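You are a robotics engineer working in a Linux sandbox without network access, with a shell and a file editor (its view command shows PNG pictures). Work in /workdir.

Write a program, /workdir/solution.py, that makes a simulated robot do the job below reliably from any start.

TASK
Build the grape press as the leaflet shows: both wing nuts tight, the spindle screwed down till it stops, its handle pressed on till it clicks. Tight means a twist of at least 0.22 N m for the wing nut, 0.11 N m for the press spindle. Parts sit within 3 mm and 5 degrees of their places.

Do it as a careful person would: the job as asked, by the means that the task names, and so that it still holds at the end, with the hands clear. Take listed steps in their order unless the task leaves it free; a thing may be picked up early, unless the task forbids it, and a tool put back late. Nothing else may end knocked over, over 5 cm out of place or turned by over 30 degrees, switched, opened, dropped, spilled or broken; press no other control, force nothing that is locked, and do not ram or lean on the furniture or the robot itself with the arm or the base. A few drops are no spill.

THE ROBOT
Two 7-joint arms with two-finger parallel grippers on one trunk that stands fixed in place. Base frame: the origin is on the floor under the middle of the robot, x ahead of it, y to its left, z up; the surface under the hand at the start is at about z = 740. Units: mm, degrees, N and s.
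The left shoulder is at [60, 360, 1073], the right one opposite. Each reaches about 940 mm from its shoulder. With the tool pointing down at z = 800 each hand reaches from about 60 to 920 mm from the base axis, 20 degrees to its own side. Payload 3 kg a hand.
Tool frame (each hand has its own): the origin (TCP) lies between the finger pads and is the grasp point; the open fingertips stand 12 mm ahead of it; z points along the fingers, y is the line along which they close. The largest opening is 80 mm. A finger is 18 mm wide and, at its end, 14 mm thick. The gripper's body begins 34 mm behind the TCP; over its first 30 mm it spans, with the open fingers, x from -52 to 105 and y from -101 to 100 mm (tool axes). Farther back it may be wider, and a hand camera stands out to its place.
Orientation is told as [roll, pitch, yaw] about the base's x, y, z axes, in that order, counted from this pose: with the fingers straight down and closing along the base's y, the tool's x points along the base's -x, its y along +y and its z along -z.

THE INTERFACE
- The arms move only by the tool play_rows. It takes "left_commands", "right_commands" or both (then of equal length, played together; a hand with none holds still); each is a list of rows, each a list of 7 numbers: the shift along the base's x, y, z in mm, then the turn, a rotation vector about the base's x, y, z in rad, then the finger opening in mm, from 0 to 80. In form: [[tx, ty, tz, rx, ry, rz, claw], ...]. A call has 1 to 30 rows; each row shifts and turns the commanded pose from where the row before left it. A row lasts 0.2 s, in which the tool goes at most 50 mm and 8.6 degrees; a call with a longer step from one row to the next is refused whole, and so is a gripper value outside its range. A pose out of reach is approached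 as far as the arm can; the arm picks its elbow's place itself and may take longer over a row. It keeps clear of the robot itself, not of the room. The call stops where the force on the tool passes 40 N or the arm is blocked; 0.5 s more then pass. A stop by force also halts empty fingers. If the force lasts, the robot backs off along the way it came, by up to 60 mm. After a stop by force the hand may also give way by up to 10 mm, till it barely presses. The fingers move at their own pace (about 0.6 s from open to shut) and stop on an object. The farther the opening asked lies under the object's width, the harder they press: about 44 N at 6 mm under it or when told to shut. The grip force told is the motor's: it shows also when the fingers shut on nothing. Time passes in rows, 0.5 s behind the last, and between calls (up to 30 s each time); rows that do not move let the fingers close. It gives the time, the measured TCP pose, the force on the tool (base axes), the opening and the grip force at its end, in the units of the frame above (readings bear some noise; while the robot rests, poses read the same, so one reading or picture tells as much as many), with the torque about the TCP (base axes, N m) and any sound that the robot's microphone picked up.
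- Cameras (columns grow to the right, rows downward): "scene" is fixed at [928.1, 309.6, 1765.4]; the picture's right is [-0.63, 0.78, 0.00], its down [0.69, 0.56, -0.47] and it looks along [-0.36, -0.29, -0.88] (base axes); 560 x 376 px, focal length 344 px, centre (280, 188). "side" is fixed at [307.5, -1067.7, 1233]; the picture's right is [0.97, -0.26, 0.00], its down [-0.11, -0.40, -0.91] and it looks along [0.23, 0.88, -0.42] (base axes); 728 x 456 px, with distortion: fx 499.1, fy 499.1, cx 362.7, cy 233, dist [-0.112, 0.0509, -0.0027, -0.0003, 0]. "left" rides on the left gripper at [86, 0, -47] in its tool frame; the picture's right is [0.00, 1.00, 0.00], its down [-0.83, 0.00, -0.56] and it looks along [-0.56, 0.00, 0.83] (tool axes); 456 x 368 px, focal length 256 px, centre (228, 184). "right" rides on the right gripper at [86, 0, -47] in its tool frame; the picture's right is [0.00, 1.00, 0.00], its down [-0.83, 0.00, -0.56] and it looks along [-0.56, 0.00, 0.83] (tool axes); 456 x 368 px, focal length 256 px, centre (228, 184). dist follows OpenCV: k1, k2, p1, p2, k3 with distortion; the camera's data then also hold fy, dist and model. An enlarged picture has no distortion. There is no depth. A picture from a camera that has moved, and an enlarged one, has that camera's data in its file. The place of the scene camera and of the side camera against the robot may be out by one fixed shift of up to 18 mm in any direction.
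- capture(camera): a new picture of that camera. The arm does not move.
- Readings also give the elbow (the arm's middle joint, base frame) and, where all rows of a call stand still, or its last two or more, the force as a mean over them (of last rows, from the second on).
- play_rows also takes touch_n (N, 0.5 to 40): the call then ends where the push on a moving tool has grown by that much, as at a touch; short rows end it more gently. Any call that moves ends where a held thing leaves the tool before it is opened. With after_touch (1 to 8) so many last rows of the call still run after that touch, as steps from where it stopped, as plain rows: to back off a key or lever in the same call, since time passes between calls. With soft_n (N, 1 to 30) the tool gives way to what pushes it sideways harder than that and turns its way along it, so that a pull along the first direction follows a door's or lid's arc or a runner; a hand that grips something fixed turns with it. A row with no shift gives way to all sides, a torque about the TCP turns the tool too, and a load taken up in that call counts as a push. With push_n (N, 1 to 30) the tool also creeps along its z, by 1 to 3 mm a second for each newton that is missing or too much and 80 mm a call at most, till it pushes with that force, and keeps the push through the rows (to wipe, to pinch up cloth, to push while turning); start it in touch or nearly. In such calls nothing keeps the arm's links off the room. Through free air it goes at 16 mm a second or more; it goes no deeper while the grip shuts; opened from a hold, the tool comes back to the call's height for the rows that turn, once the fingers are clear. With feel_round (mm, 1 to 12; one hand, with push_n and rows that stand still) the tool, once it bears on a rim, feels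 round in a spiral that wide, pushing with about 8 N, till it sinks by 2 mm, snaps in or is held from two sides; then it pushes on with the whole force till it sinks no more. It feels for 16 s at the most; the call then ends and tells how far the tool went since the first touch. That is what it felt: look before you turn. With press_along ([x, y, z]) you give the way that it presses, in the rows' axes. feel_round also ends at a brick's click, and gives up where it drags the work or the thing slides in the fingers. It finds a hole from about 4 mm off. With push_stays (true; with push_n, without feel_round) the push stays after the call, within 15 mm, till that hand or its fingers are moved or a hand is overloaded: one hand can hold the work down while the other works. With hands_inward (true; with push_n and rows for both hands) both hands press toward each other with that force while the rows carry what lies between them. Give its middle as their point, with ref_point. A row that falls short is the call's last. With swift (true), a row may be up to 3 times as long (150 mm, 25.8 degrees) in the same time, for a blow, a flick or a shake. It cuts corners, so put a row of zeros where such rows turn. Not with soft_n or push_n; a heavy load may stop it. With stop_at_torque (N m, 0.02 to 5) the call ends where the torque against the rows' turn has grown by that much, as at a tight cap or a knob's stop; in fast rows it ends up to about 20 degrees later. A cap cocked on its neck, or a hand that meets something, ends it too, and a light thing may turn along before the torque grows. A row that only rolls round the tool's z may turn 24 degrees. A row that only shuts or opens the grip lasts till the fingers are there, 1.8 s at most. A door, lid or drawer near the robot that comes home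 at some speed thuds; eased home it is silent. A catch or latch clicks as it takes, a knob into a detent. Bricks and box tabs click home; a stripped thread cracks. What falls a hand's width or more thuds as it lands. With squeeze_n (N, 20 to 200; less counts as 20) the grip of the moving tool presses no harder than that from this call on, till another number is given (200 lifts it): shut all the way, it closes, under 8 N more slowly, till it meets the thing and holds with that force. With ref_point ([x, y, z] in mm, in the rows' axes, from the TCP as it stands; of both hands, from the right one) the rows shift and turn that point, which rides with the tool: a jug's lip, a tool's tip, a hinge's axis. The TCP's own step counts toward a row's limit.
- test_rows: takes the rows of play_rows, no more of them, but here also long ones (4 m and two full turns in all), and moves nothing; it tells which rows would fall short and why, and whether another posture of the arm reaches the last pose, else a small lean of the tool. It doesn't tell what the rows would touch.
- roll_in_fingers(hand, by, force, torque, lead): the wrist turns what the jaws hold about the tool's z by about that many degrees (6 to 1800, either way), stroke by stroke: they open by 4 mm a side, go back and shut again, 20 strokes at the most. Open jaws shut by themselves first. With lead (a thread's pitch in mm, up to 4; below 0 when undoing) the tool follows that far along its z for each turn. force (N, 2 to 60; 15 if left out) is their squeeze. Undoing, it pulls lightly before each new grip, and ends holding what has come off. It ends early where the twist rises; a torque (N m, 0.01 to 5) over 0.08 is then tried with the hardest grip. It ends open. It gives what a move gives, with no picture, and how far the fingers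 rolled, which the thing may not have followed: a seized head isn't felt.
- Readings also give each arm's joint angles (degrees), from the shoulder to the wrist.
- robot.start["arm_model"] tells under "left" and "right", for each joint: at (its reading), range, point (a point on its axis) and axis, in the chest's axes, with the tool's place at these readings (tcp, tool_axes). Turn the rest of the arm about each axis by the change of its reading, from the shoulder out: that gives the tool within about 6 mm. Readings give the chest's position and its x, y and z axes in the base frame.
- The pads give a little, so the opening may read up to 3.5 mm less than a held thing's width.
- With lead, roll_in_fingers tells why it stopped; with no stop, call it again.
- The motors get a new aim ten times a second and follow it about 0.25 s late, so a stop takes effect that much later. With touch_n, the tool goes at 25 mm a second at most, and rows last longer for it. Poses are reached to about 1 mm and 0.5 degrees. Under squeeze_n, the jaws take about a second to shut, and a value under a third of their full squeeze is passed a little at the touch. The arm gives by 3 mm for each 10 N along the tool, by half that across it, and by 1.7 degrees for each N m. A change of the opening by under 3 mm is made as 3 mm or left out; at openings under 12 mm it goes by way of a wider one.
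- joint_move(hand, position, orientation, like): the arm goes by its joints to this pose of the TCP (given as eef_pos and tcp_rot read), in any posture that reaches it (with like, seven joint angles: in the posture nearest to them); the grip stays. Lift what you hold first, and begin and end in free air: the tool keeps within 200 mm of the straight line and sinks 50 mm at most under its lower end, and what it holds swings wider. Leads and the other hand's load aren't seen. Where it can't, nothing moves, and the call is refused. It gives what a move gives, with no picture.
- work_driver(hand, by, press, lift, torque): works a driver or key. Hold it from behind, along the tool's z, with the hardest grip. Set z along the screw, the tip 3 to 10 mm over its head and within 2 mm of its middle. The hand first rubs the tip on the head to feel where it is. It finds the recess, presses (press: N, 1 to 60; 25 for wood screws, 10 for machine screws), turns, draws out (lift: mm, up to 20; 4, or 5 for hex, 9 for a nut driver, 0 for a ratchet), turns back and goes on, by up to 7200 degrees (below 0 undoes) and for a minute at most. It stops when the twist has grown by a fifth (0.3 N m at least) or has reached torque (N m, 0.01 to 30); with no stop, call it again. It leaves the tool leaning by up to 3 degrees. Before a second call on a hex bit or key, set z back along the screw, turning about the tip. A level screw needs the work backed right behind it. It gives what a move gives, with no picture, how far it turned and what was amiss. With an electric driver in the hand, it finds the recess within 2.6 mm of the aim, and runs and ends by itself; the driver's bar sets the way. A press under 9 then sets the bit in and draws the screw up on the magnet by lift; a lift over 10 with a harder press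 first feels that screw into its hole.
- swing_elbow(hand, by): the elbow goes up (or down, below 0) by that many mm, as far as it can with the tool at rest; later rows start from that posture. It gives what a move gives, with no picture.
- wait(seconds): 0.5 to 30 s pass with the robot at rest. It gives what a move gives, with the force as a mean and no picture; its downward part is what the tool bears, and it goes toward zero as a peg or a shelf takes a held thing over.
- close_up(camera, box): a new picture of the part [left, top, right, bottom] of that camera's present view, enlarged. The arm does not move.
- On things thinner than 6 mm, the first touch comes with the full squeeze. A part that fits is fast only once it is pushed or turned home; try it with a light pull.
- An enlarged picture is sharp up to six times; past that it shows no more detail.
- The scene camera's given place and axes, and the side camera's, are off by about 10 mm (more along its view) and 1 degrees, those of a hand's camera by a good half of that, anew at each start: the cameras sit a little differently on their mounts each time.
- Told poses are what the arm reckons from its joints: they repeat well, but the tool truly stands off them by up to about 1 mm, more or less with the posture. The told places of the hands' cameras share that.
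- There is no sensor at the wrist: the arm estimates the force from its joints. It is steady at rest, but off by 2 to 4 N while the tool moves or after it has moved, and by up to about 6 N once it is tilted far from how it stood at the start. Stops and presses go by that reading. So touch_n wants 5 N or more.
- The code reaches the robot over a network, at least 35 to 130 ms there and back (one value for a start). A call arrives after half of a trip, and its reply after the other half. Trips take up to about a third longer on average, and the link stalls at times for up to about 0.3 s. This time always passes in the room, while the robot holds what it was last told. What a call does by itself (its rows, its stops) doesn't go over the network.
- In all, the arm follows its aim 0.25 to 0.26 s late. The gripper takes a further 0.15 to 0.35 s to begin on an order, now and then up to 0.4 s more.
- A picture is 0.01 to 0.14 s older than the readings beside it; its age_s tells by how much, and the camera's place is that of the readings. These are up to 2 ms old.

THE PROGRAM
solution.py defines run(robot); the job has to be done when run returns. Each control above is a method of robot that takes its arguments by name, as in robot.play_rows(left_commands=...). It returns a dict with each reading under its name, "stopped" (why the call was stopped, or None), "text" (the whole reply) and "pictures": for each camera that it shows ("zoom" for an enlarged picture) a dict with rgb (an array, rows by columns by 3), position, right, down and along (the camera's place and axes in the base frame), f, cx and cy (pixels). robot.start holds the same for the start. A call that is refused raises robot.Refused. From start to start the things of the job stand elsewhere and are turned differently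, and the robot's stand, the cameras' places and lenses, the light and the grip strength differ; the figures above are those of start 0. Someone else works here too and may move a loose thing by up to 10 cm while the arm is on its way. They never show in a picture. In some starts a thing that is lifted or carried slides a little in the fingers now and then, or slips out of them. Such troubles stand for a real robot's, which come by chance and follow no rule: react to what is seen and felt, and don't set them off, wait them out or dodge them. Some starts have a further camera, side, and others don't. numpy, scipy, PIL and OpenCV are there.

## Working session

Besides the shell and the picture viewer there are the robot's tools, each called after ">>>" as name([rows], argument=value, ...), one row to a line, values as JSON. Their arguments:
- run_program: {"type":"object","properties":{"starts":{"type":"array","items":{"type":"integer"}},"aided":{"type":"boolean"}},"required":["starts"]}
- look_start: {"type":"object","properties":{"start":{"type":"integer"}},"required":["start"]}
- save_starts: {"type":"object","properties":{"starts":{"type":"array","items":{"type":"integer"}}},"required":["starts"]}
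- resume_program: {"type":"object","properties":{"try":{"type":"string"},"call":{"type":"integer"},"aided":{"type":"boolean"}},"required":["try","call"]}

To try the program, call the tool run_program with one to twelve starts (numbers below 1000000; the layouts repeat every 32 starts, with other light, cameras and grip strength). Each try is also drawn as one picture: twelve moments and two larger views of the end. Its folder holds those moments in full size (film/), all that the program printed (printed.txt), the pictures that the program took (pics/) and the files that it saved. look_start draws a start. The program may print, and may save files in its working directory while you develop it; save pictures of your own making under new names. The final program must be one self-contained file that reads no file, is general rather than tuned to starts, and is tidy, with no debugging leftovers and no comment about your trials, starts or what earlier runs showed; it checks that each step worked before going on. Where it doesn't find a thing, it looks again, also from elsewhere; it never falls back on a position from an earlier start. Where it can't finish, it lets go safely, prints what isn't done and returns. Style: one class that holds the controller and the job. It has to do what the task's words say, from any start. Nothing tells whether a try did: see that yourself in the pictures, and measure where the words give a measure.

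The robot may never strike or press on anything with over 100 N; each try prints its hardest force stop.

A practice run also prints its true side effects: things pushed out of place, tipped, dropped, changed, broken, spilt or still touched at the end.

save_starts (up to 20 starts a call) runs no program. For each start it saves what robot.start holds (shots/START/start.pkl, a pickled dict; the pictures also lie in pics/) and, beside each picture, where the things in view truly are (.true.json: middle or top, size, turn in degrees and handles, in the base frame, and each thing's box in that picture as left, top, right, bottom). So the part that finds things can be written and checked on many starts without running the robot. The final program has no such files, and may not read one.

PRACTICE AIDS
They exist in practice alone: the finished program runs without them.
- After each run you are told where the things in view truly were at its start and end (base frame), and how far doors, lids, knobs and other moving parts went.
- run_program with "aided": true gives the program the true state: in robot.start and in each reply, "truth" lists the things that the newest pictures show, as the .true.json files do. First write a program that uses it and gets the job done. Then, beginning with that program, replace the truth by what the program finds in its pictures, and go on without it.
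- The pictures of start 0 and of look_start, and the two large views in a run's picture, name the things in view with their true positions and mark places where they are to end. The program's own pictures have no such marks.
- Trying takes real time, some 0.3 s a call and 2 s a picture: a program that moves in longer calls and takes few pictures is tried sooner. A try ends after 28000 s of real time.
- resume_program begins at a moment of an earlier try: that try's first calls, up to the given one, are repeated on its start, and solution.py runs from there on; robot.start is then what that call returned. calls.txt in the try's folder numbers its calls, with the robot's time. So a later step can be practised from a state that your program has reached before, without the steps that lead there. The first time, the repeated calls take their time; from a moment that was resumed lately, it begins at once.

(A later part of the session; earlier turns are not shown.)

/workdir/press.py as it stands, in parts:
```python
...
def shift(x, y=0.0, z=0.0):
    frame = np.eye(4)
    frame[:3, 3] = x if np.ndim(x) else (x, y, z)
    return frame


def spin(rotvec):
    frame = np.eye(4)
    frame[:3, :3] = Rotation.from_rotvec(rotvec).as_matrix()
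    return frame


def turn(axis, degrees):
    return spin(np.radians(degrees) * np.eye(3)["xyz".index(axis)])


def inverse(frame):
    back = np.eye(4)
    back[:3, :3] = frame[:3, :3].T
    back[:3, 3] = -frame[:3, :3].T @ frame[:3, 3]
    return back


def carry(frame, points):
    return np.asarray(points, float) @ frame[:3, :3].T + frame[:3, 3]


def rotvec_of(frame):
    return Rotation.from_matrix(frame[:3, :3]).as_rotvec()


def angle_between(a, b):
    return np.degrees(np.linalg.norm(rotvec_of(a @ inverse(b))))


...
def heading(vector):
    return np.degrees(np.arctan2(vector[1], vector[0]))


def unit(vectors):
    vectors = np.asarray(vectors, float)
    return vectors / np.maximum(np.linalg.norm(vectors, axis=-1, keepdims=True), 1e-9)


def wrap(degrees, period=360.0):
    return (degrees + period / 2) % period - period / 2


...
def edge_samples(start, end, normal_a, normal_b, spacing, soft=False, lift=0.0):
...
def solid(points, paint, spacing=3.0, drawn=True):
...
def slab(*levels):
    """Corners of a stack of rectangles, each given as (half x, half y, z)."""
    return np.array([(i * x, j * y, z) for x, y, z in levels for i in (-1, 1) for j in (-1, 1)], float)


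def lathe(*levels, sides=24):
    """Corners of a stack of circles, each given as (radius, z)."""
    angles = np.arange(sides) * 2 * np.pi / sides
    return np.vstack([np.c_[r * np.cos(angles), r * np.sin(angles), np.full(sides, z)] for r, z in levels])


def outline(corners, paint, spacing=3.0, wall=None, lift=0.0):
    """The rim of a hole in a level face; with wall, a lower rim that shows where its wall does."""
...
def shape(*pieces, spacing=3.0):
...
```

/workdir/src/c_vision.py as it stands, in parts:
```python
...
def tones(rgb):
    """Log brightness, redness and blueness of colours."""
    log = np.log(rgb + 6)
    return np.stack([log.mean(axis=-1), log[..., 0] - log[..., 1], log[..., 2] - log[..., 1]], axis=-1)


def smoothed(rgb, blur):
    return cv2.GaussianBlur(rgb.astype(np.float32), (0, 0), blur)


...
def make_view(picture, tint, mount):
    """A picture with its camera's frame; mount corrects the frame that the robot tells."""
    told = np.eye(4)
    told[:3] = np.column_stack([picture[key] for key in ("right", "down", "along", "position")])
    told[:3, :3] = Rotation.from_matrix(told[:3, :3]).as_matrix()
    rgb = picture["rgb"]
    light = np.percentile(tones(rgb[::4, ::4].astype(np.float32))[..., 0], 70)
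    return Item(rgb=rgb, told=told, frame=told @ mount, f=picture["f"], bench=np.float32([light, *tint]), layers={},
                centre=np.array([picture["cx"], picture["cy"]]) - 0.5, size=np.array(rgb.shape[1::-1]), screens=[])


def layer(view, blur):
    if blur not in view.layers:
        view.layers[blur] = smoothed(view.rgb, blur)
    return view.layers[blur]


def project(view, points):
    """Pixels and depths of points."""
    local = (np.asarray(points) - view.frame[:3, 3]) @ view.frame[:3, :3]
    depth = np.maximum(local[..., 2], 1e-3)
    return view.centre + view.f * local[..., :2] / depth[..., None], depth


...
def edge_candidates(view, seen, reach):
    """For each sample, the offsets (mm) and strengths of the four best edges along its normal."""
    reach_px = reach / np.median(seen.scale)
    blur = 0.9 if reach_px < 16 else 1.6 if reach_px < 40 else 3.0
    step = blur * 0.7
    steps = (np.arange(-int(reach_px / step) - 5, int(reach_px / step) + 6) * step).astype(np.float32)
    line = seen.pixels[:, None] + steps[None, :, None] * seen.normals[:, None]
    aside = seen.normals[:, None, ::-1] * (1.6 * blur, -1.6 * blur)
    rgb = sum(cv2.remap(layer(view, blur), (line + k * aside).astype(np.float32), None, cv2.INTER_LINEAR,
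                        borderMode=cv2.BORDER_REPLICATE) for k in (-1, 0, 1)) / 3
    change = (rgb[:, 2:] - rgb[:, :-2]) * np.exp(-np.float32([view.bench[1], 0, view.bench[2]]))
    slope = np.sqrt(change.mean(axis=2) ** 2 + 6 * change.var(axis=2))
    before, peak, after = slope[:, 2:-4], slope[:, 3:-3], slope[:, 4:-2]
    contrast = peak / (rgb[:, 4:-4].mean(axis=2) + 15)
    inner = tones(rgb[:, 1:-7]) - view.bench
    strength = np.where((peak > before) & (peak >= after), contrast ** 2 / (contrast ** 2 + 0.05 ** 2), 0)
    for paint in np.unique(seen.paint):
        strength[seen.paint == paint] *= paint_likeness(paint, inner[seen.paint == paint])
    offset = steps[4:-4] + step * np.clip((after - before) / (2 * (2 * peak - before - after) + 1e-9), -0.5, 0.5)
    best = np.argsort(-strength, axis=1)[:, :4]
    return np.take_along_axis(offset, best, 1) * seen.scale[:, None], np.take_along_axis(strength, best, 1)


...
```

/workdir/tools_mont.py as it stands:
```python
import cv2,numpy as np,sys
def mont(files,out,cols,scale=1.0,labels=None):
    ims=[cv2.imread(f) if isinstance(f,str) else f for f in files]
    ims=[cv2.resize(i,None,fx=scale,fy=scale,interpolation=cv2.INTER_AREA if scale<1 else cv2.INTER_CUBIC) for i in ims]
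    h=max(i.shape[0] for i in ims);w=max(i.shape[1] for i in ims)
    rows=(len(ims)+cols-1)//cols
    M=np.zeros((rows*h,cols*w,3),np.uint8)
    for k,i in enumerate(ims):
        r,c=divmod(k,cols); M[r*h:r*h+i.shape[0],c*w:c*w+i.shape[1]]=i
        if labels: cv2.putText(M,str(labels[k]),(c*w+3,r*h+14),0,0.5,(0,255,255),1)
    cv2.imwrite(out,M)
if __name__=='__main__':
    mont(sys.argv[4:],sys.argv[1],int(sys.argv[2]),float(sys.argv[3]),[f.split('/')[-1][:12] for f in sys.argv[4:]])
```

View /workdir/tmp/m.png

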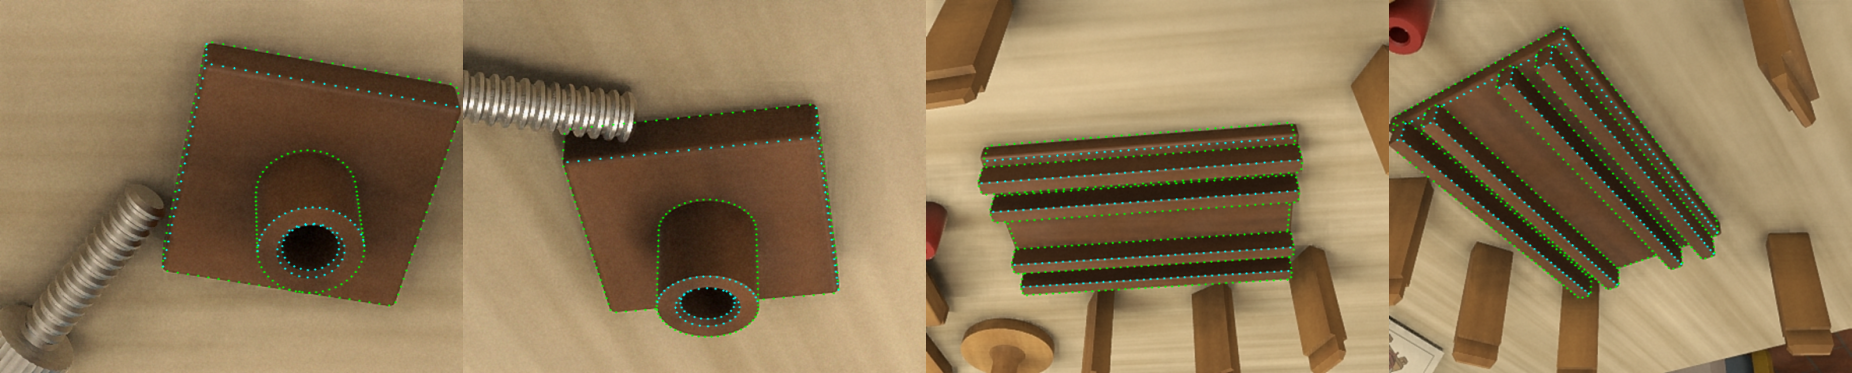

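```bash
cd /workdir; cat > src/b_shapes.py <<'E'


# The things of the job.  Each has its origin in the middle of its foot and z up.

OAK, BROWN, RED, IRON, STEEL, PAPER, ANY = range(7)
BENCH_Z = 740.0
ROD_Y, ROD_STEP, ROD_TOP = 98.0, 114.5, 183.0
PLATEAU_Z, SOCKET_RADIUS, SOCKET_FLOOR = 63.7, 50.0, 44.0
RACK_FLOOR = 12.0


def base_shape():
    pieces = [solid(slab((59.7, 119.8, 16.5), (59.7, 119.8, 34.5)), OAK, 5),
              solid(lathe((72, 34.5), (81, 44), (81, 53)), RED, drawn=False),
              solid(lathe((67.8, 44), (67.8, PLATEAU_Z), sides=8), RED, drawn=False),
              solid(slab((4, 5, 27), (4, 5, 40)) + (-108, 0, 0), RED, drawn=False),
              solid(slab((16, 5, 37), (16, 5, 47)) + (-94, 0, 0), RED, drawn=False),
              outline(lathe((81, 53.3), sides=64), RED, 5), outline(lathe((76.9, 53.3), sides=64), RED, 5),
              outline(lathe((67.8, PLATEAU_Z), sides=8), RED)]
    for side in (-1, 1):
        rod = (0, side * ROD_Y, 0)
        pieces += [solid(slab((84.7, 19.7, 0), (84.7, 19.7, 16.5)) + (0, side * 90, 0), OAK, 5),
                   solid(lathe((8, 34.5), (8, ROD_STEP)) + rod, ANY),
                   solid(lathe((4, ROD_STEP), (4, ROD_TOP - 1.4), (2.8, ROD_TOP)) + rod, ANY, 2)]
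    mouth = slab((8.3, 16.3, PLATEAU_Z))[[0, 1, 3, 2]] + (SOCKET_RADIUS, 0, 0)
    return shape(*pieces, *[outline(carry(turn("z", 22.5 + 45 * k), mouth), RED) for k in range(8)], spacing=4)


def hoop_shape():
    segment = lathe((55.8, 0), (55.8, 16), (60, 0), (60, 16), sides=30).reshape(4, 30, 3)[:, :2].reshape(-1, 3)
    pieces = [solid(carry(turn("z", 12 * k), segment), IRON, drawn=False) for k in range(30)]
    for radius, outward in ((59.9, 1), (55.8, -1)):
        for z, up in ((0.2, -1), (15.8, 1)):
            ring = lathe((radius, z), sides=96)
            edges = [edge_samples(a, b, (0, 0, up), outward * (a + b) * (1, 1, 0), 4)
                     for a, b in zip(ring, np.roll(ring, -1, axis=0))]
            pieces.append(Item(corners=None, paint=IRON, edges=np.vstack(edges)))
    return shape(*pieces, *[solid(slab((4, 11.8, 0.5), (4, 11.8, 15.2)) + (0, side * 70, 0), IRON, 2) for side in (-1, 1)])


def nut_shape():
    wing = [(7, 1.5), (13.7, 4.5), (19.1, 11.2), (19.1, 17.9), (15.1, 21.1), (10.8, 19), (6.5, 11)]
    return shape(solid(lathe((9, 0), (7.5, 12)), STEEL, 1.5), outline(lathe((4.3, 12)), STEEL),
                 *[solid([(side * x, y, z) for x, z in wing for y in (-2, 2)], STEEL, 1.5) for side in (-1, 1)], spacing=2)


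def handle_shape():
    pieces = [solid(lathe((12, 0), (12, 18), (10, 20)), RED, 2)]
    for side in (-1, 1):
        arm = shift(0, 0, 11.7) @ turn("y", 90 * side)
        pieces += [solid(carry(arm, lathe((3.8, 10), (3.8, 42))), RED, 2),
                   solid(carry(arm, lathe((3.8, 42), (7, 45), (7, 52), (3.8, 55))), RED, 2)]
    return shape(*pieces)


def leaflet_shape():
    sheet = carry(turn("y", 29), slab((0.6, 210, 0), (0.6, 210, 300)))
    return shape(solid(sheet, PAPER, 10), solid(slab((95, 210, 0), (95, 210, 1)) + (95, 0, 0), PAPER, drawn=False), spacing=8)


SHAPES = {
    "base": base_shape(),
    "leaflet": leaflet_shape(),
    "rack": shape(solid(slab((98, 63, 0), (98, 63, RACK_FLOOR)), BROWN, 5),
                  *[solid(slab((99, 5, RACK_FLOOR), (99, 5, 27.5)) + (0, y, 0), BROWN, 5) for y in (-53, -27, 27, 53)], spacing=4),
    "stand": shape(solid(slab((34.8, 34.8, 0), (34.8, 34.8, 12.2)), BROWN), solid(lathe((14, 12.2), (14, 39.5)), BROWN, 2),
                   outline(lathe((8.9, 39.5)), BROWN), outline(lathe((7.5, 38)), BROWN, wall=0.5, lift=1.5)),
    "stave": shape(solid(slab((13.6, 5.6, 0), (15, 7, 1.4), (15, 7, 79)), OAK, 2),
                   solid(slab((15, 3, 79), (15, 3, 90), (12, 1.4, 95)), OAK, 2)),
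    "ram": shape(solid(lathe((39, 0), (41, 2), (41, 12), sides=40), OAK), solid(lathe((16, 12), (11, 22)), OAK),
                 solid(lathe((11, 22), (11, 74)), OAK), solid(lathe((12, 74), (12, 82)), STEEL)),
    "hoop": hoop_shape(),
    "sleeve": shape(solid(lathe((10.5, 0), (11.5, 1), (11.5, 35), (10.5, 36)), RED, 2), outline(lathe((5.8, 36)), RED),
                    outline(lathe((4.6, 34.8)), RED, wall=0.5, lift=1.2)),
    "beam": shape(solid(slab((116, 17, 0), (116, 17, 18)), OAK), solid(lathe((13.2, 18), (13.2, 24)), ANY),
                  outline(lathe((8.8, 24)), ANY), *[outline(lathe((4.7, 18)) + (x, 0, 0), ANY) for x in (-ROD_Y, ROD_Y)]),
    "nut": nut_shape(),
    "spindle": shape(solid(lathe((6.7, 0), (6.7, 58)), STEEL, 2), solid(lathe((13.5, 58), (13.5, 74)), STEEL, 2),
                     solid(lathe((5, 74), (5, 86)), STEEL, 2)),
    "handle": handle_shape(),
}
COUNTS = {"stave": 8, "sleeve": 2, "nut": 2}
FIXTURES = ("base", "leaflet", "rack", "stand")
E
cat > src/e_arm.py <<'E'


# The hand and the arm.

DOWN = np.diag([-1.0, 1.0, -1.0, 1.0])
HANDS = ("left", "right")
SIDE = {"left": 1, "right": -1}


def tool_frame(position, yaw=0.0, pitch=0.0):
    """The tool with its fingers down, pitched and then turned about the upright."""
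    return shift(position) @ turn("z", yaw) @ turn("y", pitch) @ DOWN


def hand_boxes(opening):
    """The hand as boxes in the tool's frame: lowest and highest corner of each."""
    half = opening / 2
    finger = [((-9, half, -7), (9, half + 14.5, 11.8)), ((-10, half + 2, -16), (10, half + 20, -7)),
              ((-11, half + 2, -35), (11, half + 26.5, -16))]
    other = [((low[0], -high[1], low[2]), (high[0], -low[1], high[2])) for low, high in finger]
    body = [((-20, -101, -64), (20, 101, -34)), ((-32, -104, -130), (32, 104, -64)), ((-52, -16, -84), (-20, 16, -44)),
            ((73, -14, -85), (110, 14, -48)), ((30, -7, -100), (73, 7, -68)), ((-52, -92, -160), (62, 92, -108)),
            ((-65, -65, -270), (65, 65, -160))]
    return np.array(finger + other + body, float)


def finger_shapes():
    """What one finger hides from the hand's camera, for each side, with the jaws shut."""
    pad = [(x, y, z) for x in (-9.5, 9.5) for y in (0.3, 15) for z in (-7, 11.5)]
    root = [(x, y, z) for x in (-11, 11) for y, z in ((3, -7), (15, -7), (10, -35), (27, -35), (27, -24))]
    return {side: shape(*[solid(np.multiply(part, (1, side, 1)), ANY, drawn=False) for part in (pad, root)], spacing=20)
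            for side in (-1, 1)}


FINGERS = finger_shapes()


def box_distance(points, boxes):
    """Distance of the nearest point to each box; below zero inside it."""
    beyond = np.abs(points[:, None] - boxes.mean(axis=1)) - (boxes[:, 1] - boxes[:, 0]) / 2
    return (np.linalg.norm(np.maximum(beyond, 0), axis=2) + np.minimum(beyond.max(axis=2), 0)).min(axis=0, initial=999)


def box_corners(boxes):
    choice = np.array([(i, j, k) for i in (0, 1) for j in (0, 1) for k in (0, 1)])
    return boxes[:, choice, np.arange(3)]


def arm_of(model, chest):
    tool = shift(np.add(model["tcp"], chest))
    tool[:3, :3] = Rotation.from_matrix(np.transpose(model["tool_axes"])).as_matrix()
    points = np.add(model["point"], chest)
    return Item(at=np.radians(model["at"]), limits=np.radians(model["range"]), points=points, axes=unit(model["axis"]),
                tool=tool, shoulder=points[0])


def arm_pose(arm, joints):
    """The tool's frame at these joint angles (rad), and its Jacobian in units of 300 mm and rad."""
    turns = Rotation.from_rotvec(arm.axes * (joints - arm.at)[:, None]).as_matrix()
    rotation, offset, axes, points = np.eye(3), np.zeros(3), [], []
    for point, axis, step in zip(arm.points, arm.axes, turns):
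        axes.append(rotation @ axis)
        points.append(rotation @ point + offset)
        rotation = rotation @ step
        offset = points[-1] - rotation @ point
    frame = shift(rotation @ arm.tool[:3, 3] + offset)
    frame[:3, :3] = rotation @ arm.tool[:3, :3]
    return frame, np.r_[np.cross(axes, frame[:3, 3] - points).T / 300, np.transpose(axes)]


def lean_and_yaw(frame):
    """The tool's orientation as a yaw followed by a lean about a level axis (rotation vector)."""
    axis = np.cross((0, 0, -1), frame[:3, 2])
    lean = unit(axis) * np.arctan2(np.linalg.norm(axis), -frame[2, 2])
    return lean, heading(-(spin(-lean) @ frame)[:3, 0])


def bearing(arm, frame):
    """Direction from the shoulder to the wrist."""
    return heading(carry(frame, (0, 0, -207)) - arm.shoulder)


def posture_for(arm, side, frame, margin=6.0):
    """Joint angles (rad) of an easy posture that reaches the frame, or None."""
    if np.linalg.norm(carry(frame, (0, 0, -207)) - arm.shoulder) > 810:
        return None
    toward = bearing(arm, frame)
    roll = wrap(side * (lean_and_yaw(frame)[1] - toward) + 45) - 45
    joints = np.radians([-side * toward, 20, 0, 110, 0, 50, roll])
    low, high = arm.limits[:, 0] + np.radians(margin), arm.limits[:, 1] - np.radians(margin)
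    low[3] = np.radians(31)
    for _ in range(40):
        joints = np.clip(joints, low, high)
        now, jacobian = arm_pose(arm, joints)
        miss = np.r_[(frame[:3, 3] - now[:3, 3]) / 300, rotvec_of(frame @ inverse(now))]
        if np.abs(miss).max() < 0.002:
            return joints
        step = jacobian.T @ np.linalg.solve(jacobian @ jacobian.T + 0.001 * np.eye(6), miss)
        joints = joints + step / max(1, np.abs(step).max() / 0.4)
    return None


def glide(start, end, count, yaw_near=0.0):
    """Frames along a straight line; of the ways to turn, the yaw nearest to yaw_near is taken."""
    (lean_a, yaw_a), (lean_b, yaw_b) = lean_and_yaw(start), lean_and_yaw(end)
    sweep = yaw_near + wrap(yaw_b - yaw_a - yaw_near)
    return [shift(start[:3, 3] + t * (end[:3, 3] - start[:3, 3])) @ spin(lean_a + t * (lean_b - lean_a))
            @ turn("z", yaw_a + t * sweep) @ DOWN for t in np.arange(1, count + 1) / count]


def line(start, end, stride, yaw_near=0.0, angle=8.0):
    """Frames along a straight line, at most a stride and an angle apart."""
    (lean_a, yaw_a), (lean_b, yaw_b) = lean_and_yaw(start), lean_and_yaw(end)
    sweep = np.hypot(yaw_near + wrap(yaw_b - yaw_a - yaw_near), np.degrees(np.linalg.norm(lean_b - lean_a)))
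    count = max(np.linalg.norm(end[:3, 3] - start[:3, 3]) / stride, sweep / angle, 1)
    frames = glide(start, end, int(np.ceil(count)), yaw_near)
    widest = max(angle_between(a, b) for a, b in zip([start] + frames, frames))
    return frames if widest <= angle else glide(start, end, int(np.ceil(len(frames) * widest / angle * 1.03)), yaw_near)


def rows_of(start, frames, opening):
    return [[*map(float, b[:3, 3] - a[:3, 3]), *map(float, rotvec_of(b @ inverse(a))), float(opening)]
            for a, b in zip([start] + frames, frames)]
E
python3 - <<'E'
s=open('src/c_vision.py').read()
s=s.replace('''def smoothed(rgb, blur):
    return cv2.GaussianBlur(rgb.astype(np.float32), (0, 0), blur)''','''def smoothed(rgb, blur):
    return cv2.GaussianBlur(rgb, (0, 0), blur)''')
s=s.replace("log = np.log(rgb + 6)","log = np.log(rgb + np.float32(6))").replace("tones(rgb[::4, ::4].astype(np.float32))","tones(rgb[::4, ::4])")
s=s.replace(s[s.index("def layer(view"):s.index("def project(")],"")
s=s.replace(" layers={},","")
s=s.replace('''    rgb = sum(cv2.remap(layer(view, blur), (line + k * aside).astype(np.float32), None, cv2.INTER_LINEAR,
                        borderMode=cv2.BORDER_REPLICATE) for k in (-1, 0, 1)) / 3''','''    picture = smoothed(view.rgb, blur)
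    rgb = sum(cv2.remap(picture, (line + k * aside).astype(np.float32), None, cv2.INTER_LINEAR,
                        borderMode=cv2.BORDER_REPLICATE) / np.float32(3) for k in (-1, 0, 1))''')
s=s.replace('rgb = picture["rgb"]\n','rgb = np.ascontiguousarray(picture["rgb"], np.uint8)\n')
open('src/c_vision.py','w').write(s)
E
cat > tmp/t1.py <<'E'
import sys,time; sys.path.insert(0,'/workdir')
t=time.time()
from dev import *
from press import *
print(time.time()-t,{k:(len(v.skin),len(v.edges)) for k,v in SHAPES.items()})
s=pickle.load(open('/workdir/shots/5/start.pkl','rb'))
A={h:arm_of(s['arm_model'][h],s['chest position']) for h in HANDS}
t=time.time()
for h,p,y,pi in (('left',(603,124,1035),-150,0),('left',(448,-109,1058),70,-12),('right',(466,-11,1035),60,0),('right',(451,151,1036),-50,0),('left',(224,232,1030),0,0),('left',(224,232,810),0,0)):
    q=posture_for(A[h],SIDE[h],tool_frame(p,y,pi)); print(None if q is None else np.degrees(q).round())
print(time.time()-t)
for z in(755,770,810,870,950,1030):
  o=[]
  for pi in (0,-15,-30,-45,-60):
    r=700
    while posture_for(A['right'],-1,tool_frame((60+r,-360,z),0,pi)) is not None: r+=4
    o.append(r-4)
  print(z,o)
E
python3 tmp/t1.py
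```

```text
1.2551095485687256 {'base': (11577, 4544), 'leaflet': (3887, 292), 'rack': (5478, 984), 'stand': (2003, 680), 'stave': (981, 422), 'ram': (2645, 1120), 'hoop': (2144, 568), 'sleeve': (570, 648), 'beam': (3109, 544), 'nut': (644, 462), 'spindle': (840, 1224), 'handle': (1016, 1800)}
[  23.    9.   -0.  112.    0.   59. -127.]
None
[ 41.   0.  -0. 124.   0.  56. -19.]
[ 53.  18.   0.  99.   0.  62. 103.]
None
None
0.02445077896118164
755 [796, 840, 872, 696, 696]
770 [800, 844, 876, 696, 696]
810 [804, 852, 884, 904, 696]
870 [804, 856, 892, 916, 696]
950 [800, 852, 896, 924, 696]
1030 [788, 844, 892, 924, 940]
```

```bash
cd /workdir; ls -la; ls src tmp runs; wc -l src/*.py
```

```text
total 84
drwxr-xr-x  9 agent agent  4096 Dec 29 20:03 .
drwxr-xr-x 22 root  root   4096 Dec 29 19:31 ..
drwxr-xr-x  2 agent agent  4096 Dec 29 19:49 __pycache__
-rw-r--r--  1 agent agent  1828 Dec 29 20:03 dev.py
-rw-r--r--  1 agent agent  2173 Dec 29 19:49 lib.py
drwxr-xr-x  2 agent agent  4096 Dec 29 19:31 pics
-rw-r--r--  1 agent agent 27695 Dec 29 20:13 press.py
drwxr-xr-x  8 agent agent  4096 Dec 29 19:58 runs
drwxr-xr-x 34 agent agent  4096 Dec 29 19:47 shots
-rw-r--r--  1 agent agent  2206 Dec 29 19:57 solution.py
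drwxr-xr-x  2 agent agent  4096 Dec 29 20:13 src
drwxr-xr-x  3 agent agent  4096 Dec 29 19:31 start0
drwxr-xr-x  2 agent agent  4096 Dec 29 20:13 tmp
-rw-r--r--  1 agent agent   756 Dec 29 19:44 tools_mont.py
runs:
002_start1
004_start7
005_start7
006_start7
007_start7
008_start7

src:
a_geom.py
b_shapes.py
c_vision.py
e_arm.py

tmp:
cal1.py
calib7.pkl
col.py
load7.py
m.png
m1.py
m2.png
m3.png
mount7_left.pkl
mount7_right.pkl
shapefit.py
t1.py
  159 src/a_geom.py
   83 src/b_shapes.py
  204 src/c_vision.py
  123 src/e_arm.py
  569 total
```

```bash
cd /workdir; cat src/a_geom.py src/b_shapes.py
```

```text
from types import SimpleNamespace as Item

import cv2
import numpy as np
from scipy import ndimage
from scipy.spatial import ConvexHull, cKDTree
from scipy.spatial.transform import Rotation

# Rigid frames are 4 x 4 matrices; lengths are in mm, angles in degrees.


def shift(x, y=0.0, z=0.0):
    frame = np.eye(4)
    frame[:3, 3] = x if np.ndim(x) else (x, y, z)
    return frame


def spin(rotvec):
    frame = np.eye(4)
    frame[:3, :3] = Rotation.from_rotvec(rotvec).as_matrix()
    return frame


def turn(axis, degrees):
    return spin(np.radians(degrees) * np.eye(3)["xyz".index(axis)])


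def inverse(frame):
    back = np.eye(4)
    back[:3, :3] = frame[:3, :3].T
    back[:3, 3] = -frame[:3, :3].T @ frame[:3, 3]
    return back


def carry(frame, points):
    return np.asarray(points, float) @ frame[:3, :3].T + frame[:3, 3]


def rotvec_of(frame):
    return Rotation.from_matrix(frame[:3, :3]).as_rotvec()


def angle_between(a, b):
    return np.degrees(np.linalg.norm(rotvec_of(a @ inverse(b))))


def tilt_of(frame):
    return np.degrees(np.arccos(np.clip(frame[2, 2], -1, 1)))


def heading(vector):
    return np.degrees(np.arctan2(vector[1], vector[0]))


def unit(vectors):
    vectors = np.asarray(vectors, float)
    return vectors / np.maximum(np.linalg.norm(vectors, axis=-1, keepdims=True), 1e-9)


def wrap(degrees, period=360.0):
    return (degrees + period / 2) % period - period / 2


def nudged(frame, change, pivot):
    """The frame shifted by change[:3] and turned by change[3:] (rad) about a point."""
    return shift(pivot + change[:3]) @ spin(change[3:]) @ shift(-pivot) @ frame


# Shapes are unions of convex solids.  They carry samples of the edges that a camera can
# see (place, direction and the normals of the two faces that meet there).


def edge_samples(start, end, normal_a, normal_b, spacing, soft=False, lift=0.0):
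    start, end = np.asarray(start, float), np.asarray(end, float)
    length = np.linalg.norm(end - start)
    count = max(1, round(length / spacing))
    rows = np.empty((count, 15))
    rows[:, 0:3] = start + ((np.arange(count) + 0.5) / count)[:, None] * (end - start)
    rows[:, 3:] = *unit(end - start), *unit(normal_a), *unit(normal_b), soft, lift, length / count
    return rows


def solid(points, paint, spacing=3.0, drawn=True):
    hull = ConvexHull(points)
    planes = hull.equations
    edges = [np.empty((0, 15))]
    for a, neighbours in enumerate(hull.neighbors if drawn else ()):
        for b in neighbours[neighbours > a]:
            cosine = planes[a, :3] @ planes[b, :3]
            if cosine < 0.9999:
                ends = hull.points[np.intersect1d(hull.simplices[a], hull.simplices[b])]
                edges.append(edge_samples(*ends, planes[a, :3], planes[b, :3], spacing, cosine > 0.95))
    return Item(corners=hull.points[hull.vertices], faces=hull.points[hull.simplices], paint=paint,
                planes=np.unique(np.round(planes, 4) + 0.0, axis=0), edges=np.vstack(edges))


def slab(*levels):
    """Corners of a stack of rectangles, each given as (half x, half y, z)."""
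    return np.array([(i * x, j * y, z) for x, y, z in levels for i in (-1, 1) for j in (-1, 1)], float)


def lathe(*levels, sides=24):
    """Corners of a stack of circles, each given as (radius, z)."""
    angles = np.arange(sides) * 2 * np.pi / sides
    return np.vstack([np.c_[r * np.cos(angles), r * np.sin(angles), np.full(sides, z)] for r, z in levels])


def outline(corners, paint, spacing=3.0, wall=None, lift=0.0):
    """The rim of a hole in a level face; with wall, a lower rim that shows where its wall does."""
    corners = np.asarray(corners, float)
    edges = []
    for start, end in zip(corners, np.roll(corners, -1, axis=0)):
        inward = unit(corners.mean(0) - (start + end) / 2)
        normal = (0, 0, 1) if wall is None else inward * wall + (0, 0, 1 - abs(wall))
        edges.append(edge_samples(start, end, normal, normal, spacing, lift=lift))
    return Item(corners=None, paint=paint, edges=np.vstack(edges))


def skin(pieces, spacing):
    """Points that cover the faces of the solids."""
    points = []
    for piece in pieces:
        for face in piece.faces:
            steps = int(np.linalg.norm(face - np.roll(face, 1, axis=0), axis=1).max() / spacing) + 2
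            i, j = np.triu_indices(steps + 1)
            points.append(np.c_[i, j - i, steps - j] @ face / steps)
    points = np.vstack(points)
    corners = np.vstack([piece.corners for piece in pieces])
    _, first = np.unique(np.round(points / spacing), axis=0, return_index=True)
    return np.vstack([points[first], corners])


def shape(*pieces, spacing=3.0):
    solids = [piece for piece in pieces if piece.corners is not None]
    corners = np.vstack([piece.corners for piece in solids])
    middle = (corners.min(0) + corners.max(0)) / 2
    return Item(solids=solids, corners=corners, middle=middle, skin=skin(solids, spacing),
                radius=np.linalg.norm(corners - middle, axis=1).max(),
                edges=np.vstack([piece.edges for piece in pieces]),
                paint=np.concatenate([np.full(len(piece.edges), piece.paint) for piece in pieces]),
                planes=np.vstack([piece.planes for piece in solids]),
                starts=np.cumsum([0] + [len(piece.planes) for piece in solids])[:-1])


def hidden_by(body, points, eye):
    """Which points (in the shape's frame) the shape hides from the eye."""
    normals, offsets = body.planes[:, :3], body.planes[:, 3]
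    outside = points @ normals.T + offsets + 0.25
    rate = (eye - points) @ normals.T
    crossing = -outside / np.where(np.abs(rate) < 1e-6, 1e-6, rate)
    enters = np.maximum.reduceat(np.where(rate < -1e-6, crossing, 0.0), body.starts, axis=1)
    leaves = np.minimum.reduceat(np.where(rate < -1e-6, 1.0, crossing), body.starts, axis=1)
    return (np.maximum(enters, 0) < np.minimum(leaves, 1)).any(axis=1)


def depth_in(body, points):
    """How deep points (in the shape's frame) lie inside the shape; below zero outside it."""
    outside = points @ body.planes[:, :3].T + body.planes[:, 3]
    return -np.maximum.reduceat(outside, body.starts, axis=1).min(axis=1)


# The things of the job.  Each has its origin in the middle of its foot and z up.

OAK, BROWN, RED, IRON, STEEL, PAPER, ANY = range(7)
BENCH_Z = 740.0
ROD_Y, ROD_STEP, ROD_TOP = 98.0, 114.5, 183.0
PLATEAU_Z, SOCKET_RADIUS, SOCKET_FLOOR = 63.7, 50.0, 44.0
RACK_FLOOR = 12.0


def base_shape():
    pieces = [solid(slab((59.7, 119.8, 16.5), (59.7, 119.8, 34.5)), OAK, 5),
              solid(lathe((72, 34.5), (81, 44), (81, 53)), RED, drawn=False),
              solid(lathe((67.8, 44), (67.8, PLATEAU_Z), sides=8), RED, drawn=False),
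              solid(slab((4, 5, 27), (4, 5, 40)) + (-108, 0, 0), RED, drawn=False),
              solid(slab((16, 5, 37), (16, 5, 47)) + (-94, 0, 0), RED, drawn=False),
              outline(lathe((81, 53.3), sides=64), RED, 5), outline(lathe((76.9, 53.3), sides=64), RED, 5),
              outline(lathe((67.8, PLATEAU_Z), sides=8), RED)]
    for side in (-1, 1):
        rod = (0, side * ROD_Y, 0)
        pieces += [solid(slab((84.7, 19.7, 0), (84.7, 19.7, 16.5)) + (0, side * 90, 0), OAK, 5),
                   solid(lathe((8, 34.5), (8, ROD_STEP)) + rod, ANY),
                   solid(lathe((4, ROD_STEP), (4, ROD_TOP - 1.4), (2.8, ROD_TOP)) + rod, ANY, 2)]
    mouth = slab((8.3, 16.3, PLATEAU_Z))[[0, 1, 3, 2]] + (SOCKET_RADIUS, 0, 0)
    return shape(*pieces, *[outline(carry(turn("z", 22.5 + 45 * k), mouth), RED) for k in range(8)], spacing=4)


def hoop_shape():
    segment = lathe((55.8, 0), (55.8, 16), (60, 0), (60, 16), sides=30).reshape(4, 30, 3)[:, :2].reshape(-1, 3)
    pieces = [solid(carry(turn("z", 12 * k), segment), IRON, drawn=False) for k in range(30)]
    for radius, outward in ((59.9, 1), (55.8, -1)):
        for z, up in ((0.2, -1), (15.8, 1)):
            ring = lathe((radius, z), sides=96)
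            edges = [edge_samples(a, b, (0, 0, up), outward * (a + b) * (1, 1, 0), 4)
                     for a, b in zip(ring, np.roll(ring, -1, axis=0))]
            pieces.append(Item(corners=None, paint=IRON, edges=np.vstack(edges)))
    return shape(*pieces, *[solid(slab((4, 11.8, 0.5), (4, 11.8, 15.2)) + (0, side * 70, 0), IRON, 2) for side in (-1, 1)])


def nut_shape():
    wing = [(7, 1.5), (13.7, 4.5), (19.1, 11.2), (19.1, 17.9), (15.1, 21.1), (10.8, 19), (6.5, 11)]
    return shape(solid(lathe((9, 0), (7.5, 12)), STEEL, 1.5), outline(lathe((4.3, 12)), STEEL),
                 *[solid([(side * x, y, z) for x, z in wing for y in (-2, 2)], STEEL, 1.5) for side in (-1, 1)], spacing=2)


def handle_shape():
    pieces = [solid(lathe((12, 0), (12, 18), (10, 20)), RED, 2)]
    for side in (-1, 1):
        arm = shift(0, 0, 11.7) @ turn("y", 90 * side)
        pieces += [solid(carry(arm, lathe((3.8, 10), (3.8, 42))), RED, 2),
                   solid(carry(arm, lathe((3.8, 42), (7, 45), (7, 52), (3.8, 55))), RED, 2)]
    return shape(*pieces)


def leaflet_shape():
    sheet = carry(turn("y", 29), slab((0.6, 210, 0), (0.6, 210, 300)))
    return shape(solid(sheet, PAPER, 10), solid(slab((95, 210, 0), (95, 210, 1)) + (95, 0, 0), PAPER, drawn=False), spacing=8)


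SHAPES = {
    "base": base_shape(),
    "leaflet": leaflet_shape(),
    "rack": shape(solid(slab((98, 63, 0), (98, 63, RACK_FLOOR)), BROWN, 5),
                  *[solid(slab((99, 5, RACK_FLOOR), (99, 5, 27.5)) + (0, y, 0), BROWN, 5) for y in (-53, -27, 27, 53)], spacing=4),
    "stand": shape(solid(slab((34.8, 34.8, 0), (34.8, 34.8, 12.2)), BROWN), solid(lathe((14, 12.2), (14, 39.5)), BROWN, 2),
                   outline(lathe((8.9, 39.5)), BROWN), outline(lathe((7.5, 38)), BROWN, wall=0.5, lift=1.5)),
    "stave": shape(solid(slab((13.6, 5.6, 0), (15, 7, 1.4), (15, 7, 79)), OAK, 2),
                   solid(slab((15, 3, 79), (15, 3, 90), (12, 1.4, 95)), OAK, 2)),
    "ram": shape(solid(lathe((39, 0), (41, 2), (41, 12), sides=40), OAK), solid(lathe((16, 12), (11, 22)), OAK),
                 solid(lathe((11, 22), (11, 74)), OAK), solid(lathe((12, 74), (12, 82)), STEEL)),
    "hoop": hoop_shape(),
    "sleeve": shape(solid(lathe((10.5, 0), (11.5, 1), (11.5, 35), (10.5, 36)), RED, 2), outline(lathe((5.8, 36)), RED),
                    outline(lathe((4.6, 34.8)), RED, wall=0.5, lift=1.2)),
    "beam": shape(solid(slab((116, 17, 0), (116, 17, 18)), OAK), solid(lathe((13.2, 18), (13.2, 24)), ANY),
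                  outline(lathe((8.8, 24)), ANY), *[outline(lathe((4.7, 18)) + (x, 0, 0), ANY) for x in (-ROD_Y, ROD_Y)]),
    "nut": nut_shape(),
    "spindle": shape(solid(lathe((6.7, 0), (6.7, 58)), STEEL, 2), solid(lathe((13.5, 58), (13.5, 74)), STEEL, 2),
                     solid(lathe((5, 74), (5, 86)), STEEL, 2)),
    "handle": handle_shape(),
}
COUNTS = {"stave": 8, "sleeve": 2, "nut": 2}
FIXTURES = ("base", "leaflet", "rack", "stand")
```

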